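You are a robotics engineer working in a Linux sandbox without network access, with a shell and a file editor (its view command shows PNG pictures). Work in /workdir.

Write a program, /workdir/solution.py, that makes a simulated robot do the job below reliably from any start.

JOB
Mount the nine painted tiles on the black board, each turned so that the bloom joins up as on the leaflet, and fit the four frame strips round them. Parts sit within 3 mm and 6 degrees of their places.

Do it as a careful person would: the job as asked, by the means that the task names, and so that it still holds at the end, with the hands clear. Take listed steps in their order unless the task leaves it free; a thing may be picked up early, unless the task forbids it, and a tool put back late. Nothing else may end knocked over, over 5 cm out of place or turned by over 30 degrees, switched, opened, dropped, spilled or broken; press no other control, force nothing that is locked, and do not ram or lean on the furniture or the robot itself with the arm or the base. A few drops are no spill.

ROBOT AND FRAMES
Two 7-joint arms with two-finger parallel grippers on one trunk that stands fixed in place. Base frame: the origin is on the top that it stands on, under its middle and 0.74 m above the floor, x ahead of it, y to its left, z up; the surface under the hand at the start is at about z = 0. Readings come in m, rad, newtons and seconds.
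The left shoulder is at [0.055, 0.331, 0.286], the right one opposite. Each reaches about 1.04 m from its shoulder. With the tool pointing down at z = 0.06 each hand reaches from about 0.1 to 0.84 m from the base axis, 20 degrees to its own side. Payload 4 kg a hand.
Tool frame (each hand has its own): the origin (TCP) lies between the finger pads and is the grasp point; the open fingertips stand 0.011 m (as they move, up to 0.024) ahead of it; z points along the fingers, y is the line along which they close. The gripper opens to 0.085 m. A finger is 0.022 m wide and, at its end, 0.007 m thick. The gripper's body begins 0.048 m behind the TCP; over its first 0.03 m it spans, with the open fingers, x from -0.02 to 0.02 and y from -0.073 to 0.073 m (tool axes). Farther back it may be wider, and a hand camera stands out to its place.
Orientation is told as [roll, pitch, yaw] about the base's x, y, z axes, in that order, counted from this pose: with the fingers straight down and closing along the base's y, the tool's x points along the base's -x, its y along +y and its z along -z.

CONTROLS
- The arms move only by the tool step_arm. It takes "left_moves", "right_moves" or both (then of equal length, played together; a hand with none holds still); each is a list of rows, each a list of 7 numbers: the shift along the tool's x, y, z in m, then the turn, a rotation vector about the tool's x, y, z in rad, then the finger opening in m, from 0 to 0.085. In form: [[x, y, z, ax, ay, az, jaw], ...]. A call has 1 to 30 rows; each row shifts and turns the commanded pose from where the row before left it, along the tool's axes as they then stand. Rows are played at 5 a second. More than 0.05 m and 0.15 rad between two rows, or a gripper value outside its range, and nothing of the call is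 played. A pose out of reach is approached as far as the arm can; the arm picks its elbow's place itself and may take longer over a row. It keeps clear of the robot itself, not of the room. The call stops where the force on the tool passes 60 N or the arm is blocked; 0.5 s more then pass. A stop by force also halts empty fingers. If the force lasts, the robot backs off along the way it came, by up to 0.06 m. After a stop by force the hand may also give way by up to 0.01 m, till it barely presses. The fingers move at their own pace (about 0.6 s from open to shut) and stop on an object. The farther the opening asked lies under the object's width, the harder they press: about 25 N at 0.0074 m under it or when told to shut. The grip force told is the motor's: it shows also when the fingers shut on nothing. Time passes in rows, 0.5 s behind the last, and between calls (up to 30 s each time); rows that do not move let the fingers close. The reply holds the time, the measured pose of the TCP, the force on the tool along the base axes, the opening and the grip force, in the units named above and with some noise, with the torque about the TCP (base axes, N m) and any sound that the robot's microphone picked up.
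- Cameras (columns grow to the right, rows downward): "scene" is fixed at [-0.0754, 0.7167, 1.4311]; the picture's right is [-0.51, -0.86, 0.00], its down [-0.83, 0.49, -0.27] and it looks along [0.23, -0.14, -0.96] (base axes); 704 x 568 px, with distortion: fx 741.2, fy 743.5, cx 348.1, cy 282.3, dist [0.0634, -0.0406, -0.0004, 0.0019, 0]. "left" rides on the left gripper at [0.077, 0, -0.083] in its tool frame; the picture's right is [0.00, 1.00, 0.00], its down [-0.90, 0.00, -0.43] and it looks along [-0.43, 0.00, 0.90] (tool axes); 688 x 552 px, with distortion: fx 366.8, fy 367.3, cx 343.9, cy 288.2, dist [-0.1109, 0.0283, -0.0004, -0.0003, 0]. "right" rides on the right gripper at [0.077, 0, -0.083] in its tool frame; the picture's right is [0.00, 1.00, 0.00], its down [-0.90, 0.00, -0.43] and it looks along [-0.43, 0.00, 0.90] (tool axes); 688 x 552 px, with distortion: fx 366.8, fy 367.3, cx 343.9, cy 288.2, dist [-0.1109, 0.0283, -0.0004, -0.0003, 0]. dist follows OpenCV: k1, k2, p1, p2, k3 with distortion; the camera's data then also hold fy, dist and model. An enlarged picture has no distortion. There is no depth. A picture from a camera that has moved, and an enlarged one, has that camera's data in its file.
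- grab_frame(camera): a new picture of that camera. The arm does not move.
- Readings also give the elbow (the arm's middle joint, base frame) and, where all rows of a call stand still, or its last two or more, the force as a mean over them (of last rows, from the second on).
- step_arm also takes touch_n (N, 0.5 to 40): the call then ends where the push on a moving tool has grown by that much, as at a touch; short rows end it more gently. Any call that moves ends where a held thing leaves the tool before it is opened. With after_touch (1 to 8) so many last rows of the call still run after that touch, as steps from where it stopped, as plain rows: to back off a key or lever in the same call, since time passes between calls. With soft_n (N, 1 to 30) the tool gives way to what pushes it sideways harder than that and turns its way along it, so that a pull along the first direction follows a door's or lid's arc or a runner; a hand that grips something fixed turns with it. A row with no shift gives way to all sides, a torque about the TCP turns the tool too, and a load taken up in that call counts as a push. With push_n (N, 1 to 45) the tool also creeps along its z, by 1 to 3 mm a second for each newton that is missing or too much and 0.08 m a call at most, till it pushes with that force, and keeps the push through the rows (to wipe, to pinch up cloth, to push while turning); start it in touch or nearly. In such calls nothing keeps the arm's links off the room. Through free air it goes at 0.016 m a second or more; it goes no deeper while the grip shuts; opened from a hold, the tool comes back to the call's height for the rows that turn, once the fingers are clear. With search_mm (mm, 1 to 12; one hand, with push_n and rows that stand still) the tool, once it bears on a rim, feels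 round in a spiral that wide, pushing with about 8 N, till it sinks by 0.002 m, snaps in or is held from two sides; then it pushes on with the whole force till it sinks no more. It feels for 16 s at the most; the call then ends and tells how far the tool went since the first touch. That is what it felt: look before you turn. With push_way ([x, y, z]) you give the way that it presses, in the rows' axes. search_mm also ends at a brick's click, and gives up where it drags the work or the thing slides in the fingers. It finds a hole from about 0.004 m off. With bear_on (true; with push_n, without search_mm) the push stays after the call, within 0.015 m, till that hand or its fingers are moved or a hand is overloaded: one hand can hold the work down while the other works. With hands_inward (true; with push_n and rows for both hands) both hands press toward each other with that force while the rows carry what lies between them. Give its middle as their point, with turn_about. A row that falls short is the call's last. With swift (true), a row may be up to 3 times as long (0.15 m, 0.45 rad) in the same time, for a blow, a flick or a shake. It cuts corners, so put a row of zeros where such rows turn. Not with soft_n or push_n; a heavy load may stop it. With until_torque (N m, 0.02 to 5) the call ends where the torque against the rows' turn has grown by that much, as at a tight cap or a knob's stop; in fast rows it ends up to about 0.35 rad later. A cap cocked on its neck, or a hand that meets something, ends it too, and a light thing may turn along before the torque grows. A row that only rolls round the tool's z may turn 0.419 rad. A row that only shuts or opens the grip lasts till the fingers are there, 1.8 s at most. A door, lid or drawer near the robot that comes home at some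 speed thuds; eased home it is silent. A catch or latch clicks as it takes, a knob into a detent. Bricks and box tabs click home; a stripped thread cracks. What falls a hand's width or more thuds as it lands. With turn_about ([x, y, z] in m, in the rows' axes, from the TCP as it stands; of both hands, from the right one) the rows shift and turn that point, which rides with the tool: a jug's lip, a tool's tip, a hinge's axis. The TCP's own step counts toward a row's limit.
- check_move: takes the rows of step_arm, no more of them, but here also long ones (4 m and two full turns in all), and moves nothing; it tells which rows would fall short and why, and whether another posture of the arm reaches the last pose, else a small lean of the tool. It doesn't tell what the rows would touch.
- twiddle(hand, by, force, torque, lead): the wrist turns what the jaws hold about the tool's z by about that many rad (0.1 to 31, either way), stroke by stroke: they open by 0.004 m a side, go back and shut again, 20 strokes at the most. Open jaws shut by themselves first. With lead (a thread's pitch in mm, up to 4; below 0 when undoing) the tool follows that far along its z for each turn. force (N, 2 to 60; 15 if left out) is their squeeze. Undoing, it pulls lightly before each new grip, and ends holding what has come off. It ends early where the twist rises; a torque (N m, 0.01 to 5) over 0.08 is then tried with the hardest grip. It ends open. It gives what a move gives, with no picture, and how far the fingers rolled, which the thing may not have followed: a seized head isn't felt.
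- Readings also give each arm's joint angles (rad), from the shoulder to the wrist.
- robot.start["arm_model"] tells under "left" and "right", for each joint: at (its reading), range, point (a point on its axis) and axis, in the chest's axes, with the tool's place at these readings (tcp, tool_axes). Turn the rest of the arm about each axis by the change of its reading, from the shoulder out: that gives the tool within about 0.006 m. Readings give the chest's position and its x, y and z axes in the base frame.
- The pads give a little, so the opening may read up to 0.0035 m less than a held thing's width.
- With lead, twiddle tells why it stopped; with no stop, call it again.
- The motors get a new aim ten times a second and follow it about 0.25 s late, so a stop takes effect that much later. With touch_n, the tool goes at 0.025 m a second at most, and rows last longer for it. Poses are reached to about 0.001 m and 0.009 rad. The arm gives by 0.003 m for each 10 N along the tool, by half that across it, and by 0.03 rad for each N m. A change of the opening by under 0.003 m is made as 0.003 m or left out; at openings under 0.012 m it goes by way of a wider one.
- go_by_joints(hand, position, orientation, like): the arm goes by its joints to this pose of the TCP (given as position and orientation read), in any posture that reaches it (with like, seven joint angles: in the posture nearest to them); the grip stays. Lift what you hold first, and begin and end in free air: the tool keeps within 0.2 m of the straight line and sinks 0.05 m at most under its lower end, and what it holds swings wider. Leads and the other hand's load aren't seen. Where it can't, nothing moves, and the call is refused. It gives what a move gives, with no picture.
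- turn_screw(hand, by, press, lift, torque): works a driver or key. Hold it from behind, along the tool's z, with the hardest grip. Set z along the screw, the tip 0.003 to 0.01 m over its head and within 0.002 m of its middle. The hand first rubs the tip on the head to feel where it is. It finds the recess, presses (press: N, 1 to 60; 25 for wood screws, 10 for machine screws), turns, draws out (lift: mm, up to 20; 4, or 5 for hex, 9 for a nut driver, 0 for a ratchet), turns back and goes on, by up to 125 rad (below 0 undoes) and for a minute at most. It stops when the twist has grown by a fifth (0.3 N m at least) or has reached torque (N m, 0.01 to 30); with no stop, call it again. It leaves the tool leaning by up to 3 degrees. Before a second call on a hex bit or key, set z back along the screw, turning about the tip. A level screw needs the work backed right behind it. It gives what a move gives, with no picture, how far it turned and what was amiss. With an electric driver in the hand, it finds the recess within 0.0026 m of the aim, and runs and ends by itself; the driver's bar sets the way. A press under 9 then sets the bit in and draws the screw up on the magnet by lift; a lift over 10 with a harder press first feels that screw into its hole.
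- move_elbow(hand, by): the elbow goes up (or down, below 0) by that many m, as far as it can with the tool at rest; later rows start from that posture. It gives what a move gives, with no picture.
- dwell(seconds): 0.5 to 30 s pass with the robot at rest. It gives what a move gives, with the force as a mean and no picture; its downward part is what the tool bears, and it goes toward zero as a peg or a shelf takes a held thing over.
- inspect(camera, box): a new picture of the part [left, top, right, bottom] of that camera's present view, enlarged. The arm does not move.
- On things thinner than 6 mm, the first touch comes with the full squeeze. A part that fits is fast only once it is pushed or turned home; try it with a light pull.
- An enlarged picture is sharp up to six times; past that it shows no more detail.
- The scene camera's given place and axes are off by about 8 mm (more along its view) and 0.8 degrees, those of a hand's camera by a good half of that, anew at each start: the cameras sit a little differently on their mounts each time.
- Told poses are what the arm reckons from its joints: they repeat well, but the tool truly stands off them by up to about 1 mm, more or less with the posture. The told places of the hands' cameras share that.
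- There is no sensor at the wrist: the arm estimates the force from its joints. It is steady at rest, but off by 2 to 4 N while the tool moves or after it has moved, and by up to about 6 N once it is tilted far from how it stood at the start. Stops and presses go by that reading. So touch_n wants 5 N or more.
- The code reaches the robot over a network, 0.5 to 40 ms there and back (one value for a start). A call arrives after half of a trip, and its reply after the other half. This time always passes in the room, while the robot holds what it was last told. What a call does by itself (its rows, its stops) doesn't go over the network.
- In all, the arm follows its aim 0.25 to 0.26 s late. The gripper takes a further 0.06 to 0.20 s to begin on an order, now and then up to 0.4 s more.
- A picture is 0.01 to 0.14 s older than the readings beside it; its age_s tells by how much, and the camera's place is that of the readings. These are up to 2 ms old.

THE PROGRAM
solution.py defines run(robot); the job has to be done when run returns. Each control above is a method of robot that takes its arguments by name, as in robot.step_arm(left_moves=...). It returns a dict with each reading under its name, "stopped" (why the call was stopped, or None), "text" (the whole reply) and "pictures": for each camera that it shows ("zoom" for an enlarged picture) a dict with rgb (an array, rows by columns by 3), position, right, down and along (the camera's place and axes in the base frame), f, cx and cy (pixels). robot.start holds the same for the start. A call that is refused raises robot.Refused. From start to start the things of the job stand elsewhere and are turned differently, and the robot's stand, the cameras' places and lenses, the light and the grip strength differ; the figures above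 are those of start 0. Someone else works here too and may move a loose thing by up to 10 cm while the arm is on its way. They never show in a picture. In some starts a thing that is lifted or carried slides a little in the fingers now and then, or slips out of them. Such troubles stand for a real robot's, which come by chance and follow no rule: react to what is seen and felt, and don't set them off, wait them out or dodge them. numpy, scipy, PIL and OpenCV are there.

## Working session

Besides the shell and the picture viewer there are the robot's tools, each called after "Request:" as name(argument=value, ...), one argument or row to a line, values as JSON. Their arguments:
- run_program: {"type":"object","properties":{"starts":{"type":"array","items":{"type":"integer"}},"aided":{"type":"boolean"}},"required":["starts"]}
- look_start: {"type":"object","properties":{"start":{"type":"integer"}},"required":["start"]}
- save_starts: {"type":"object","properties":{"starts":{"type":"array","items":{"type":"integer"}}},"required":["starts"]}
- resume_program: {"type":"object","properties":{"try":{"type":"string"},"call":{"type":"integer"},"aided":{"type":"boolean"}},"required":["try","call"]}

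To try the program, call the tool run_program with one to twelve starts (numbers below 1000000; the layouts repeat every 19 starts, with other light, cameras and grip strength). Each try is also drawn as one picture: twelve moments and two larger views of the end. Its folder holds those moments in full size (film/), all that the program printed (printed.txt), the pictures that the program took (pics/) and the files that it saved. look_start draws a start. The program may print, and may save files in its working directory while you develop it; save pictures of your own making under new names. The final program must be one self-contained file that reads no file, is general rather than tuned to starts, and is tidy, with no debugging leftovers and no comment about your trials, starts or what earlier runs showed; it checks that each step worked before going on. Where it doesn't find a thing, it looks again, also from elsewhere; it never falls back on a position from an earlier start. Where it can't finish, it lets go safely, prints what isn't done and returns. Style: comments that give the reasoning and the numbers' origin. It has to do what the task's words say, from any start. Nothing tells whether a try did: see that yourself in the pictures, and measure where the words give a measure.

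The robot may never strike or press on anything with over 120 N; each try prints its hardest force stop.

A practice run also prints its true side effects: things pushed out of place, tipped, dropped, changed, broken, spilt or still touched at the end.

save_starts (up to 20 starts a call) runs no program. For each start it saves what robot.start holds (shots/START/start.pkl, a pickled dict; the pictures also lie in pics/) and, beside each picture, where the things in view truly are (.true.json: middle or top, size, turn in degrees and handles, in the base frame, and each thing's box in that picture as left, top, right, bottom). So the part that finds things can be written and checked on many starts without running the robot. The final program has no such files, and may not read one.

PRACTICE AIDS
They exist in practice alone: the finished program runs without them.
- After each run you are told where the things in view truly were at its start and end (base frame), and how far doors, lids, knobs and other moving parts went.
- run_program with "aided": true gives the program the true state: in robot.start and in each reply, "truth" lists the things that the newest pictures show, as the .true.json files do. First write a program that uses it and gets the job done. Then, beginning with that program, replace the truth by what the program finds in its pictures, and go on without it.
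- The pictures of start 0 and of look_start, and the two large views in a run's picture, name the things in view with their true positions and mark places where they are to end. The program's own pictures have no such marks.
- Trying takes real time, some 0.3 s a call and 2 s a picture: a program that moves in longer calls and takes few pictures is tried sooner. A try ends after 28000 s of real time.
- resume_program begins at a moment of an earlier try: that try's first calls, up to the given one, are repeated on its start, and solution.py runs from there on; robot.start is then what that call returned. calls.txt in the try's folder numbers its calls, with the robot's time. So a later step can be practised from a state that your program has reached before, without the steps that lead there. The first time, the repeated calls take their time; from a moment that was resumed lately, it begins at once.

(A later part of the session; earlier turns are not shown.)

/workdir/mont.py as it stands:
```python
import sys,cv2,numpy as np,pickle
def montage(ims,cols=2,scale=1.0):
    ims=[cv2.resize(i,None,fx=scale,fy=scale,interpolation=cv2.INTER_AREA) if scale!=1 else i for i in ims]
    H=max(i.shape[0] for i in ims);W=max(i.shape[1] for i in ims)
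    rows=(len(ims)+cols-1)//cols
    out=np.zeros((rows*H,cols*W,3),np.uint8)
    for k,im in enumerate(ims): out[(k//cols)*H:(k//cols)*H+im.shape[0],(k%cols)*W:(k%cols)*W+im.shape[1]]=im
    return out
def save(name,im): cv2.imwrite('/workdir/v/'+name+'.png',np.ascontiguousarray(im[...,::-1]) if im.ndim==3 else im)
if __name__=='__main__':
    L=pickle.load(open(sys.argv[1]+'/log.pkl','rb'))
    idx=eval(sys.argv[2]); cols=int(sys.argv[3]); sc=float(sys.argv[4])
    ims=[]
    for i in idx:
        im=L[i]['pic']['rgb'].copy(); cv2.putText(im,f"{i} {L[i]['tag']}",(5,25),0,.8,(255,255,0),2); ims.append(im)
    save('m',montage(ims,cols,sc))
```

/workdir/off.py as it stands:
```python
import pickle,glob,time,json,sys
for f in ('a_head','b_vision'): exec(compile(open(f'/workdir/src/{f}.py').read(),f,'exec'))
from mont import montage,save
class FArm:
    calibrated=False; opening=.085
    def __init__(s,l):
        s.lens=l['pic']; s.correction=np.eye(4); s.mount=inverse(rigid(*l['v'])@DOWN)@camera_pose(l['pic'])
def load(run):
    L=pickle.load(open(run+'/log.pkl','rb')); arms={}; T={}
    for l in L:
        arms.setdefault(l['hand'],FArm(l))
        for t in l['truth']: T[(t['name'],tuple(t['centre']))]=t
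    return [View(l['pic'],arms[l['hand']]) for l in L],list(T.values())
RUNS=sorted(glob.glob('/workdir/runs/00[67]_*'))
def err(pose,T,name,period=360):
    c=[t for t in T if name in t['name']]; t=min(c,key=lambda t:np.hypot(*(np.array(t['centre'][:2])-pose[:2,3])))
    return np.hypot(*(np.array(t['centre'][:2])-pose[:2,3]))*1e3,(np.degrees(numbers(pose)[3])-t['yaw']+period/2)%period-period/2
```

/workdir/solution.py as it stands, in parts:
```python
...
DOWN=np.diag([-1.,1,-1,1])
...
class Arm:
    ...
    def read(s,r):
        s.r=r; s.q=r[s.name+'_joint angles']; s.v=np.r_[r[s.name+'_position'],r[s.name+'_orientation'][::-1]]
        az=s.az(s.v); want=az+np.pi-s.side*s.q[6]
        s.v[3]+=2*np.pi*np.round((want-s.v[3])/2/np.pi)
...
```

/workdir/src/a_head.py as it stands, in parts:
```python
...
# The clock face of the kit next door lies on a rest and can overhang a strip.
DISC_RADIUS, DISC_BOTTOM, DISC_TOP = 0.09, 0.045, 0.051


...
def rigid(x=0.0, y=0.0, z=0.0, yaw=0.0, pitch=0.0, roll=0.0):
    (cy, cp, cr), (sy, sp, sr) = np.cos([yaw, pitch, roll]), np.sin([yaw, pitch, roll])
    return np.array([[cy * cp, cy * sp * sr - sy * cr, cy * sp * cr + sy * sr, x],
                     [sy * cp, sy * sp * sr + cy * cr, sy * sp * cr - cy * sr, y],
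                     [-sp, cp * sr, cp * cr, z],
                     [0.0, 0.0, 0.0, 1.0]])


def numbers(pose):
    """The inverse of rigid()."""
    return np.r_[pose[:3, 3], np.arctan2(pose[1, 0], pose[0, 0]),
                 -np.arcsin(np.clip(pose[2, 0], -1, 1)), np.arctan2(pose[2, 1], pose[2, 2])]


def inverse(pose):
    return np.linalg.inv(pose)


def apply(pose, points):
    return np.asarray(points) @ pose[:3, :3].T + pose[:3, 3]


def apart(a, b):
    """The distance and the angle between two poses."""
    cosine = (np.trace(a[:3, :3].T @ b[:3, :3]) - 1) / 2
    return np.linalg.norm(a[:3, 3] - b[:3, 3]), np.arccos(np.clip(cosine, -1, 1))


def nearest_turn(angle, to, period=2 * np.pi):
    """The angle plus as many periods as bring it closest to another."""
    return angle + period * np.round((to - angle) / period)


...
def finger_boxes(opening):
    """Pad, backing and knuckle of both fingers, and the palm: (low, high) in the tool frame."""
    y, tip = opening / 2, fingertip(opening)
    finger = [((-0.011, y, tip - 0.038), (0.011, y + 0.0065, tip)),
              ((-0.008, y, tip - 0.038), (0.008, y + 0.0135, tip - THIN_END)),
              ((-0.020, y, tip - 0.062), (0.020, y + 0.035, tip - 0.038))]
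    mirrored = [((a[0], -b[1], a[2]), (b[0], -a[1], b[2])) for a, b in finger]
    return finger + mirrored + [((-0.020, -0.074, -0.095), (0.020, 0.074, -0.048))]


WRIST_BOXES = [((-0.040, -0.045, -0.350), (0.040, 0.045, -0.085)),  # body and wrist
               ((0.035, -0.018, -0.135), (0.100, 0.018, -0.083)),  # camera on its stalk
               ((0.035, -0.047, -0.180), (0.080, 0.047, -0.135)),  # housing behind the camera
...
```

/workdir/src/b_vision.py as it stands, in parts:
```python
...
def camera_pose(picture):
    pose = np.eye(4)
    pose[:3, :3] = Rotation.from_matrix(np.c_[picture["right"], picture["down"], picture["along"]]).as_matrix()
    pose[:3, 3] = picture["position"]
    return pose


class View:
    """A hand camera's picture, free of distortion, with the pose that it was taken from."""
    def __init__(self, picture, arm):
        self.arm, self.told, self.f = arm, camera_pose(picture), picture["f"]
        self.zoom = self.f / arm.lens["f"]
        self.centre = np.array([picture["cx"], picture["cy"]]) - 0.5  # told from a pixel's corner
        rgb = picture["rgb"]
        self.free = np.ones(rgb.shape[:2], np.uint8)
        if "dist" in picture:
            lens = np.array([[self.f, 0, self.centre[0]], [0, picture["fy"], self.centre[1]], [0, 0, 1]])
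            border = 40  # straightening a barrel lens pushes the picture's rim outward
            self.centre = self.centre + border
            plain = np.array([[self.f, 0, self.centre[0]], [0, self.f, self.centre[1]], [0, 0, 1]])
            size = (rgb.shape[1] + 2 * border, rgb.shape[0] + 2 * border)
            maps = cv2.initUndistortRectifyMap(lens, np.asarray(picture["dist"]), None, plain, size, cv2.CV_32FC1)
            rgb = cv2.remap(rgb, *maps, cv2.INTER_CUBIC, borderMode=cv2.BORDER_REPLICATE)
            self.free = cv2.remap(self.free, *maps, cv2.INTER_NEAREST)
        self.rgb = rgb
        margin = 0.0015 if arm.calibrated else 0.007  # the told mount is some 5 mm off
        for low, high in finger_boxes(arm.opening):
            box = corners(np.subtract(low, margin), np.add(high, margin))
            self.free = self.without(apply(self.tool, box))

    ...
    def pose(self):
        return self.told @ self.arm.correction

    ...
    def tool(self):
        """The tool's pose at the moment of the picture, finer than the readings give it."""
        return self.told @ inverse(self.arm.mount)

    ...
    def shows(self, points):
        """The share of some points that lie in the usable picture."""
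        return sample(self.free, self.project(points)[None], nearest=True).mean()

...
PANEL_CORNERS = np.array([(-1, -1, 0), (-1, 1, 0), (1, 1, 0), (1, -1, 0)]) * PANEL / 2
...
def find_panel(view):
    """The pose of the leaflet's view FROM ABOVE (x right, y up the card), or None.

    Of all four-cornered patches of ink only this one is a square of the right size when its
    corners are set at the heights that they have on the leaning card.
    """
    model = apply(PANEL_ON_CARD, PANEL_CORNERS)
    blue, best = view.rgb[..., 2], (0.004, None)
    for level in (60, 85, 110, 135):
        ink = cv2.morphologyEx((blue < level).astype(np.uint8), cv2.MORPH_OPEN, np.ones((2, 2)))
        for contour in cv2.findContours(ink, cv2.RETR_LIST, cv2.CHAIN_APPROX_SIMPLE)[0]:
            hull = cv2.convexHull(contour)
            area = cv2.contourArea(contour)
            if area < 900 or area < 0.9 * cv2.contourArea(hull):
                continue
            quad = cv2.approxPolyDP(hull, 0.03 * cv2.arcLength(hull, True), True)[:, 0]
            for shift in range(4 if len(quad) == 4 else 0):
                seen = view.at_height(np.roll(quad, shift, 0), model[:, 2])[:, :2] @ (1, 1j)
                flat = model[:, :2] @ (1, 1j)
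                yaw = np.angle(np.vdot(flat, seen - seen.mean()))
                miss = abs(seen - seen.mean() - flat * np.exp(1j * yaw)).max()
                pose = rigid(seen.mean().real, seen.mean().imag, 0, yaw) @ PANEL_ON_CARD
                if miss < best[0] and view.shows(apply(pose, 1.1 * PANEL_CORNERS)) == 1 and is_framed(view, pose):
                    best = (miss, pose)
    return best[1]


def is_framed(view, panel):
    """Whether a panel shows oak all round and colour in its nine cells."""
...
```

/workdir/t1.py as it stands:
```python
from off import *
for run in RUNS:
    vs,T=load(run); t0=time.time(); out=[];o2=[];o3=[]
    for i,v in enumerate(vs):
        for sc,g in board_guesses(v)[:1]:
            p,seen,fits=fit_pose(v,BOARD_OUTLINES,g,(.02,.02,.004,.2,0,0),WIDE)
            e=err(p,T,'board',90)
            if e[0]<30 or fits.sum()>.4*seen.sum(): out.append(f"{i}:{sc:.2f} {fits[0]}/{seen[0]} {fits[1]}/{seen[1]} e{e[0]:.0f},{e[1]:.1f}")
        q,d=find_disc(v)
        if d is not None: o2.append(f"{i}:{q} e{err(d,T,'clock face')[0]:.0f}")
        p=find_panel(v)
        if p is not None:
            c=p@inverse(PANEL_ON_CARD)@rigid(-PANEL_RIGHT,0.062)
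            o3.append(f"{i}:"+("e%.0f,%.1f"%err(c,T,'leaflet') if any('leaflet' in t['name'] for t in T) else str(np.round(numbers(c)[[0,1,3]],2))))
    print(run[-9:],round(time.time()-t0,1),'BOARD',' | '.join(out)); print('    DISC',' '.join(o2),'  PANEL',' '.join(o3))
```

View /workdir/v/m.png

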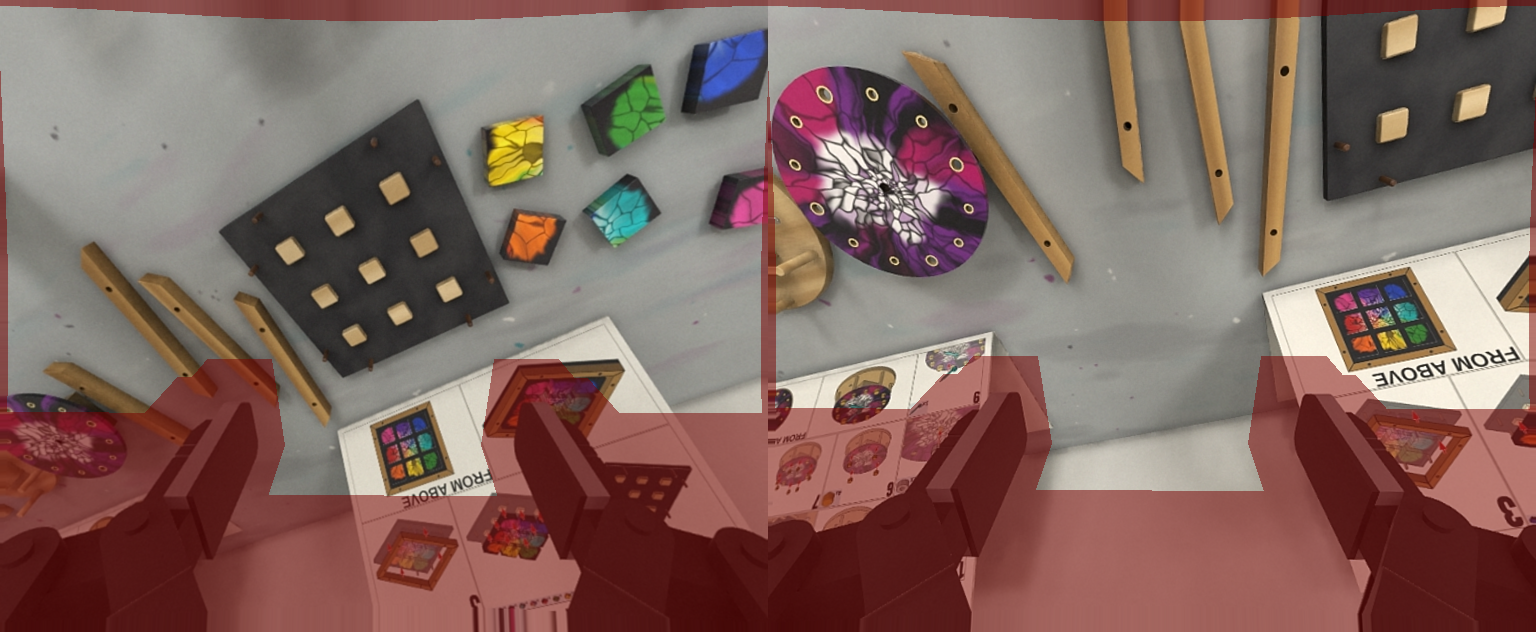

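```bash
cd /workdir && python3 - <<'E'
import json,glob,numpy as np
for k in range(19):
    T={}
    for f in glob.glob(f'shots/{k}/pics/*.true.json'):
        d=json.load(open(f))
        d=d if isinstance(d,list) else d.get('things',d)
        for t in d: T[(t['name'],tuple(t.get('centre',t.get('top'))))]=t
    o=[]
    for (n,c),t in T.items():
        if 'leaflet' in n or 'clock face' in n or 'board' in n: o.append(f"{n[:14]} {c[0]:.2f},{c[1]:.2f},{t.get('yaw',0):.0f}")
    st=sorted([f"({c[0]:.2f},{c[1]:.2f},{t['yaw']:.0f})" for (n,c),t in T.items() if 'strip' in n])
    print(k,' | '.join(sorted(o)),''.join(st))
print(set(n for n,c in T))
E
python3 - <<'E'
import sys; sys.path.insert(0,'/workdir')
from off import *
for run in RUNS:
    vs,T=load(run)
    print(run[-9:],[(t['name'][:22],t['centre'][:2],round(t['yaw'])) for t in T if 'leaflet' in t['name'] or 'clock face' in t['name']])
print({t['name']:(t['centre'],t.get('size')) for t in T if 'tile' not in t['name']})
E
```

```text
0 black mounting 0.39,0.43,-91 | painted clock  0.36,-0.09,-90 (0.29,0.07,-6)(0.37,0.21,-175)(0.38,0.15,-4)(0.39,0.27,3)
1 black mounting 0.33,-0.14,-89 | leaflet 0.60,-0.05,-98 (0.20,-0.49,152)(0.30,-0.30,-1)(0.32,-0.40,1)(0.34,-0.35,-180)
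2 black mounting 0.35,0.05,-91 | leaflet 0.59,-0.04,-90 (0.23,-0.11,3)(0.32,-0.35,13)(0.34,-0.17,-179)(0.34,-0.23,4)
3 black mounting 0.37,-0.01,-90 | leaflet 0.68,0.01,-89 | painted clock  0.36,-0.54,-90 (0.30,-0.30,-9)(0.36,-0.24,-179)(0.39,-0.44,-168)(0.44,-0.18,172)
4 black mounting 0.35,-0.06,-93 | leaflet 0.61,-0.11,-94 (0.24,-0.37,11)(0.28,-0.46,172)(0.31,-0.25,-1)(0.31,-0.29,-177)
5 black mounting 0.24,-0.08,177 | leaflet 0.67,-0.09,-89 | painted clock  0.36,-0.58,-90 (0.35,-0.25,1)(0.36,-0.34,-1)(0.37,-0.29,177)(0.40,-0.40,-173)
6 black mounting 0.40,-0.07,-93 | leaflet 0.67,-0.02,-94 (0.31,-0.23,0)(0.34,-0.30,-177)(0.39,-0.36,175)(0.41,-0.48,-169)
7 black mounting 0.36,-0.07,-84 | leaflet 0.66,-0.07,-90 | painted clock  0.36,-0.58,-90 (0.23,-0.42,-179)(0.33,-0.29,0)(0.36,-0.23,0)(0.36,-0.34,-1)
8 black mounting 0.39,-0.00,-89 | leaflet 0.68,-0.12,-88 (0.32,-0.41,-167)(0.38,-0.23,-179)(0.42,-0.28,-4)(0.43,-0.17,-4)
9 black mounting 0.24,0.15,7 | leaflet 0.64,0.02,-100 (0.30,-0.05,-5)(0.35,-0.28,-4)(0.36,-0.17,-19)(0.47,0.11,-94)
10 black mounting 0.33,0.07,178 | leaflet 0.67,0.19,-92 (0.24,-0.24,6)(0.36,-0.09,-1)(0.36,-0.19,-1)(0.38,-0.14,-177)
11 black mounting 0.41,0.02,-90 | leaflet 0.66,0.13,-91 (0.23,-0.22,176)(0.33,-0.31,-171)(0.34,-0.13,-2)(0.37,-0.40,-6)
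12 black mounting 0.23,0.13,-98 | leaflet 0.63,0.14,-84 (0.32,-0.23,148)(0.35,-0.08,0)(0.36,-0.04,0)(0.41,-0.12,-4)
13 black mounting 0.39,0.03,170 | leaflet 0.66,-0.04,-90 (0.24,-0.24,5)(0.35,-0.17,-175)(0.43,-0.41,177)(0.44,-0.32,175)
14 black mounting 0.33,-0.10,-79 | leaflet 0.63,-0.03,-90 (0.26,-0.34,177)(0.29,-0.47,12)(0.33,-0.28,6)(0.40,-0.40,-2)
15 black mounting 0.38,-0.06,-88 | leaflet 0.67,-0.08,-90 | painted clock  0.36,-0.58,-90 (0.25,-0.50,-6)(0.31,-0.37,174)(0.37,-0.31,-177)(0.41,-0.23,-6)
16 black mounting 0.37,0.44,-90 | painted clock  0.36,-0.09,-90 (0.19,0.05,-24)(0.35,0.21,180)(0.37,0.15,-4)(0.37,0.26,0)
17 black mounting 0.40,-0.00,-97 | leaflet 0.67,-0.05,-94 | painted clock  0.36,-0.54,-90 (0.26,-0.18,-1)(0.27,-0.28,1)(0.31,-0.24,-179)(0.39,-0.38,155)
18 black mounting 0.37,0.00,-86 | leaflet 0.67,0.03,-89 (0.30,-0.19,-176)(0.38,-0.42,-26)(0.39,-0.24,-1)(0.39,-0.31,2)
{'pink bloom tile', 'teal bloom tile', 'leaflet', 'green bloom tile', 'white bloom tile', 'red bloom tile', 'yellow bloom tile', 'black mounting board', 'orange bloom tile', 'blue bloom tile', 'oak frame strip', 'purple bloom tile'}
06_start0 [('leaflet', [0.661, 0.476], -88), ('painted clock face', [0.358, -0.085], -90), ('leaflet', [0.647, -0.31], -90)]
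06_start1 [('painted clock face', [0.308, -0.635], -90), ('leaflet', [0.6, -0.054], -98)]
_start104 [('painted clock face', [0.358, -0.385], -90), ('leaflet', [0.642, 0.024], -100)]
_start126 [('painted clock face', [0.358, -0.385], -90), ('leaflet', [0.63, 0.135], -84)]
_start146 [('painted clock face', [0.358, -0.485], -90), ('leaflet', [0.647, -0.71], -90), ('leaflet', [0.662, -0.037], -90)]
_start167 [('painted clock face', [0.358, -0.585], -90), ('leaflet', [0.668, -0.076], -90)]
7_start22 [('painted clock face', [0.358, -0.535], -90), ('leaflet', [0.647, -0.76], -90), ('leaflet', [0.677, 0.006], -89)]
7_start43 [('painted clock face', [0.358, -0.585], -90), ('leaflet', [0.671, -0.09], -89)]
7_start63 [('painted clock face', [0.358, -0.585], -90), ('leaflet', [0.668, -0.024], -94)]
7_start84 [('painted clock face', [0.358, -0.535], -90), ('leaflet', [0.647, -0.76], -90), ('leaflet', [0.679, -0.115], -88)]
{'black mounting board': ([0.389, -0.001, 0.018], [0.244, 0.244, 0.035]), 'oak frame strip': ([0.315, -0.406, 0.011], [0.242, 0.018, 0.022]), 'painted clock face': ([0.358, -0.535, 0.048], [0.18, 0.18, 0.006]), 'leaflet': ([0.679, -0.115, 0.133], [0.42, 0.193, 0.265]), 'face rest': ([0.358, -0.535, 0.023], [0.075, 0.075, 0.045])}
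```

```bash
cd /workdir && python3 - <<'E'
import re
p='src/b_vision.py'; s=open(p).read()
s=s.replace("margin = 0.0015 if arm.calibrated else 0.007  # the told mount is some 5 mm off","margin = 0.001 if arm.calibrated else 0.005  # the told mount is some 5 mm off")
s=s.replace(" and view.shows(apply(pose, 1.1 * PANEL_CORNERS)) == 1 and is_framed(view, pose):"," and is_framed(view, pose):")
open(p,'w').write(s)
p='src/a_head.py'; s=open(p).read()
s=s.replace('''"""Pad, backing and knuckle of both fingers, and the palm: (low, high) in the tool frame."""''','''"""Pad, backing and knuckle of both fingers: (low, high) in the tool frame."""''')
s=s.replace('''    mirrored = [((a[0], -b[1], a[2]), (b[0], -a[1], b[2])) for a, b in finger]
    return finger + mirrored + [((-0.020, -0.074, -0.095), (0.020, 0.074, -0.048))]
''','''    return finger + [((a[0], -b[1], a[2]), (b[0], -a[1], b[2])) for a, b in finger]
''')
s=s.replace('''WRIST_BOXES = [((-0.040, -0.045, -0.350), (0.040, 0.045, -0.085)),  # body and wrist
''','''WRIST_BOXES = [((-0.020, -0.074, -0.095), (0.020, 0.074, -0.048)),  # palm
               ((-0.040, -0.045, -0.350), (0.040, 0.045, -0.085)),  # body and wrist
''')
s=s.replace('''DISC_RADIUS, DISC_BOTTOM, DISC_TOP = 0.09, 0.045, 0.051
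''','''DISC_RADIUS, DISC_BOTTOM, DISC_TOP, REST = 0.09, 0.045, 0.051, 0.075
''')
open(p,'w').write(s)
E
python3 t1.py 2>&1 | grep DISC
sed -n 1,60p runs/005_start7/calls.txt | cut -c1-220 | head -40; ls runs/005_start7
```

```text
    DISC 6:40 e2 10:57 e5 12:52 e3 13:73 e5   PANEL 4:e3,0.4 5:e1,0.2
    DISC 8:53 e5 9:70 e7   PANEL 7:e3,-0.3 11:e11,0.9 13:e5,1.0
    DISC 8:52 e7 10:50 e6 11:87 e6   PANEL 7:e3,-0.1 10:e8,-0.6 11:e6,0.2 13:e8,0.4
    DISC 8:59 e5 10:58 e4 11:83 e5   PANEL 13:e6,-1.1
    DISC 8:56 e7 9:60 e7 10:50 e9 11:99 e8   PANEL 7:e3,-0.2 11:e7,-1.1
    DISC 8:58 e4 9:79 e4   PANEL 7:e21,0.5 11:e1,-0.4
    DISC 8:51 e4 9:92 e5 10:41 e4   PANEL 7:e6,0.1 11:e9,-0.7
    DISC 8:59 e4 9:74 e4   PANEL 7:e11,0.2 11:e4,-0.9
    DISC 8:55 e8 9:66 e7   PANEL 7:e7,-0.5 11:e12,-0.5
    DISC 8:55 e4 9:93 e6   PANEL 7:e7,0.0 11:e4,0.8
1 1.8 s step_arm
2 4.1 s step_arm
3 4.2 s grab_frame
4 6.1 s step_arm
5 8.0 s step_arm
6 8.1 s grab_frame
7 9.4 s step_arm
8 9.4 s grab_frame
9 12.0 s step_arm
10 12.0 s grab_frame
11 12.1 s inspect
12 13.8 s step_arm
13 19.0 s step_arm
14 22.4 s step_arm
15 22.4 s grab_frame
16 22.4 s inspect
17 23.8 s step_arm
18 23.8 s grab_frame
19 27.0 s step_arm
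20 27.0 s grab_frame
21 27.0 s inspect
22 30.4 s step_arm
23 30.4 s grab_frame
24 30.4 s inspect
25 33.8 s step_arm
26 35.9 s step_arm
27 38.1 s step_arm
28 38.1 s grab_frame
29 40.2 s step_arm
30 40.3 s grab_frame
31 41.0 s step_arm
32 41.8 s step_arm
33 42.5 s step_arm
34 43.2 s step_arm
35 44.0 s step_arm
36 44.7 s step_arm
37 45.4 s step_arm
38 46.2 s step_arm
39 46.9 s step_arm
40 47.6 s step_arm
calls.txt
film
film.png
log.pkl
pics
printed.txt
solution.py
```

```bash
cd /workdir && ls runs/005_start7/pics | head -8; cat runs/005_start7/pics/$(ls runs/005_start7/pics | grep json | sed -n 4p) | head -c 900; echo; df -h /workdir | tail -1; python3 - <<'E'
import pickle
s=pickle.load(open('/workdir/shots/0/start.pkl','rb'))
print(s['pictures'].keys())
L=pickle.load(open('/workdir/runs/007_start22/log.pkl','rb'))
for t in L[6]['truth'][:20]:
    if 'strip' in t['name'] or 'red' in t['name'] or 'board' in t['name']: print(t)
E
cat > src/c_arm.py <<'E'
# ---------------------------------------------------------------- the arms

class Trouble(Exception):
    """A step did not work out; the hand has to let go and look again."""


def raised(pose, by):
    return rigid(z=by) @ pose


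def subdivided(path, shift, turn):
    """The poses (six numbers) that follow a path's first one in steps of at most shift and turn."""
    steps = []
    for a, b in zip(path, path[1:]):
        count = int(np.ceil(max(np.linalg.norm((b - a)[:3]) / shift, abs(b - a)[3:].sum() / turn, 1e-6)))
        steps += [a + (b - a) * (k + 1) / count for k in range(count)]
    return steps


def tool_pose(six):
    return rigid(*six) @ DOWN


class Arm:
    """One arm with its hand and camera. Its paths are lists of six numbers, with the yaw unwound."""

    UPPER, FORE, HAND, SHOULDER = 0.42, 0.314, 0.309, 0.286  # link lengths and height in arm_model

    def __init__(self, robot, name):
        self.robot, self.name, self.side = robot, name, 1 if name == "left" else -1
        self.base = np.array(robot.start["arm_model"][name]["point"][0][:2])
        self.jaw, self.correction, self.calibrated = OPEN, np.eye(4), False
        self.read(robot.start)
        self.lens = robot.start["pictures"][name]
        self.mount = inverse(self.tool) @ camera_pose(self.lens)

    def read(self, reply):
        self.joints, self.opening = reply[self.name + "_joint angles"], reply[self.name + "_opening"]
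        self.at = np.r_[reply[self.name + "_position"], reply[self.name + "_orientation"][::-1]]
        # The last joint is at zero when the camera faces away from the arm's base.
        self.at[3] = nearest_turn(self.at[3], self.bearing(self.at) + np.pi - self.side * self.joints[6])
        self.tool = tool_pose(self.at)

    def look(self):
        return View(self.robot.grab_frame(camera=self.name)["pictures"][self.name], self)

    def wrist(self, tool):
        return apply(tool, (0, 0, -self.HAND)) - (*self.base, self.SHOULDER)

    def bearing(self, six):
        x, y, _ = self.wrist(tool_pose(six))
        return np.arctan2(y, x)

    def six(self, tool, near=None):
        """A pose's numbers, with the yaw next to another pose's or else within the last joint's range."""
        six = numbers(tool @ DOWN)
        six[3] = nearest_turn(six[3], self.bearing(six) + np.pi if near is None else near[3])
        return six

    def reaches(self, tool):
        """Whether a pose suits the arm with its elbow up, well inside the joints' ranges.

        An upright upper arm is ruled out too: the first and third joint would drift to their ends.
        """
        wrist = self.wrist(tool)
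        span, out = np.linalg.norm(wrist), np.hypot(*wrist[:2])
        if not 0.255 < span < 0.715:
            return False
        rise = np.arctan2(wrist[2], out) + np.arccos((self.UPPER ** 2 + span ** 2 - self.FORE ** 2) / (2 * self.UPPER * span))
        elbow = self.UPPER * np.r_[np.cos(rise) * wrist[:2] / out, np.sin(rise)]
        return rise < QUARTER - 0.1 and (wrist - elbow) @ tool[:3, 2] / self.FORE > np.cos(1.95)

    def outpost(self, bearing, radius, z, pitch):
        """A pose at a bearing toward the arm's own side, with the camera looking nearly outward."""
        bearing = self.side * np.radians(bearing)
        x, y = self.base + radius * np.array([np.cos(bearing), np.sin(bearing)])
        return tool_pose((x, y, z, bearing + self.side * 0.35, pitch, 0))

    def viewpoint(self, point, distance, yaw, pitch):
        """The pose that shows a point in the middle of the picture's part above the fingers."""
        turned = tool_pose((0, 0, 0, yaw, pitch, 0))
        return rigid(*(point - apply(turned @ self.mount, (0, -0.15 * distance, distance)))) @ turned

    def ways(self, start, end, level):
        """Paths between two poses that keep above a level: straight, or swinging round the base."""
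        first, last = start.copy(), end.copy()
        first[2], last[2] = max(start[2], level), max(end[2], level)
        yield [start, first, last, end]
        spokes = [complex(*(pose[:2] - self.base)) for pose in (first, last)]
        for radius in (None, 0.40, 0.33, 0.50):
            count = int(abs(np.angle(spokes[1]) - np.angle(spokes[0])) / 0.4) + 2
            swing = np.linspace(first, last, count)
            arc = (radius or np.linspace(*np.abs(spokes), count)) * np.exp(1j * np.linspace(*np.angle(spokes), count))
            swing[:, :2] = self.base + np.c_[arc.real, arc.imag]
            yield [start, first, *swing, last, end]

    def rows(self, path, shift, turn):
        """The rows along a path. They start from the measured pose, so errors do not add up."""
        tools = [self.tool] + [tool_pose(six) for six in subdivided([self.at, *path], shift, turn)]
        steps = [inverse(a) @ b for a, b in zip(tools, tools[1:])]
        return [[*step[:3, 3].tolist(), *Rotation.from_matrix(step[:3, :3]).as_rotvec().tolist(), float(self.jaw)]
                for step in steps]

    def can_follow(self, path):
        """Asks the robot about a path, or about as much of it as check_move takes (30 rows, 4 m, two turns)."""
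        rows = np.array([row for row in self.rows(path, 1.0, 1.5) if np.abs(row[:6]).max() > 1e-5][:30]).reshape(-1, 7)
        used = np.cumsum(np.linalg.norm(rows[:, :6].reshape(-1, 2, 3), axis=2), axis=0)
        rows = rows[(used < (3.9, 12.0)).all(1)].tolist()
        return not rows or "fall short" not in self.robot.check_move(**{self.name + "_moves": rows})["text"]

    def play(self, rows, **options):
        """Plays rows; tells why they were stopped, if they were."""
        for first in range(0, len(rows), 30):
            reply = self.robot.step_arm(**{self.name + "_moves": rows[first:first + 30]}, **options)
            self.read(reply)
            if reply["stopped"]:
                return reply["stopped"]
        return None

    def follow(self, path, shift=0.03):
        """Moves through free air, and rests for a row so that a picture taken next is sharp."""
        stopped = self.play(self.rows(path, shift, 0.13) + [[0] * 6 + [float(self.jaw)]])
        distance, angle = apart(self.tool, tool_pose(path[-1]))
        if stopped or distance > 0.008 or angle > 0.05:
            raise Trouble(f"the {self.name} arm did not arrive: {stopped or 'it fell short'}")

    def settle(self, tool, shift=0.01):
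        """Goes to a pose nearby, then takes out what the joints' friction left over."""
        for _ in range(4):
            self.follow([self.six(tool, self.at)], shift)
            distance, angle = apart(self.tool, tool)
            if distance < 0.0003 and angle < 0.003:
                break

    def feel_to(self, tool):
        """Creeps to a pose nearby, and stops at a touch; 8 N is twice the force reading's drift."""
        return self.play(self.rows([self.six(tool, self.at)], 0.005, 0.05), touch_n=8)

    def set_jaw(self, opening):
        self.jaw = opening
        self.play([[0] * 6 + [float(opening)]] * 2)
E
```

```text
000_left.json
000_left.png
000_right.json
000_right.png
000_scene.json
000_scene.png
003_left.json
003_left.png
{"position": [0.3034, 0.1962, 0.1838], "right": [-0.8191, 0.5735, -0.0005], "down": [0.5181, 0.7403, 0.4284], "along": [0.2461, 0.3507, -0.9036], "f": 366.8, "cx": 343.9, "cy": 288.2, "fy": 367.3, "dist": [-0.1109, 0.0283, -0.0004, -0.0003, 0], "model": "radial", "age_s": 0.027}
/dev/vda        252G  1.9G   80G   3% /
dict_keys(['scene', 'right', 'left'])
{'name': 'black mounting board', 'centre': [0.368, -0.01, 0.018], 'size': [0.244, 0.244, 0.035], 'yaw': -90.0, 'tilt': 0, 'foot_top_z': [0.0, 0.035]}
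{'name': 'red bloom tile', 'centre': [0.128, 0.111, 0.01], 'size': [0.052, 0.052, 0.02], 'yaw': 174.0, 'tilt': 0, 'foot_top_z': [0.0, 0.02]}
{'name': 'oak frame strip', 'centre': [0.436, -0.18, 0.011], 'size': [0.242, 0.018, 0.022], 'yaw': 172.0, 'tilt': 0, 'foot_top_z': [0.0, 0.022]}
{'name': 'oak frame strip', 'centre': [0.362, -0.237, 0.011], 'size': [0.242, 0.018, 0.022], 'yaw': -179.0, 'tilt': 0, 'foot_top_z': [0.0, 0.022]}
{'name': 'oak frame strip', 'centre': [0.302, -0.298, 0.011], 'size': [0.242, 0.018, 0.022], 'yaw': -9.0, 'tilt': 0, 'foot_top_z': [0.0, 0.022]}
{'name': 'oak frame strip', 'centre': [0.386, -0.44, 0.011], 'size': [0.242, 0.018, 0.022], 'yaw': -168.0, 'tilt': 0, 'foot_top_z': [0.0, 0.022]}
```

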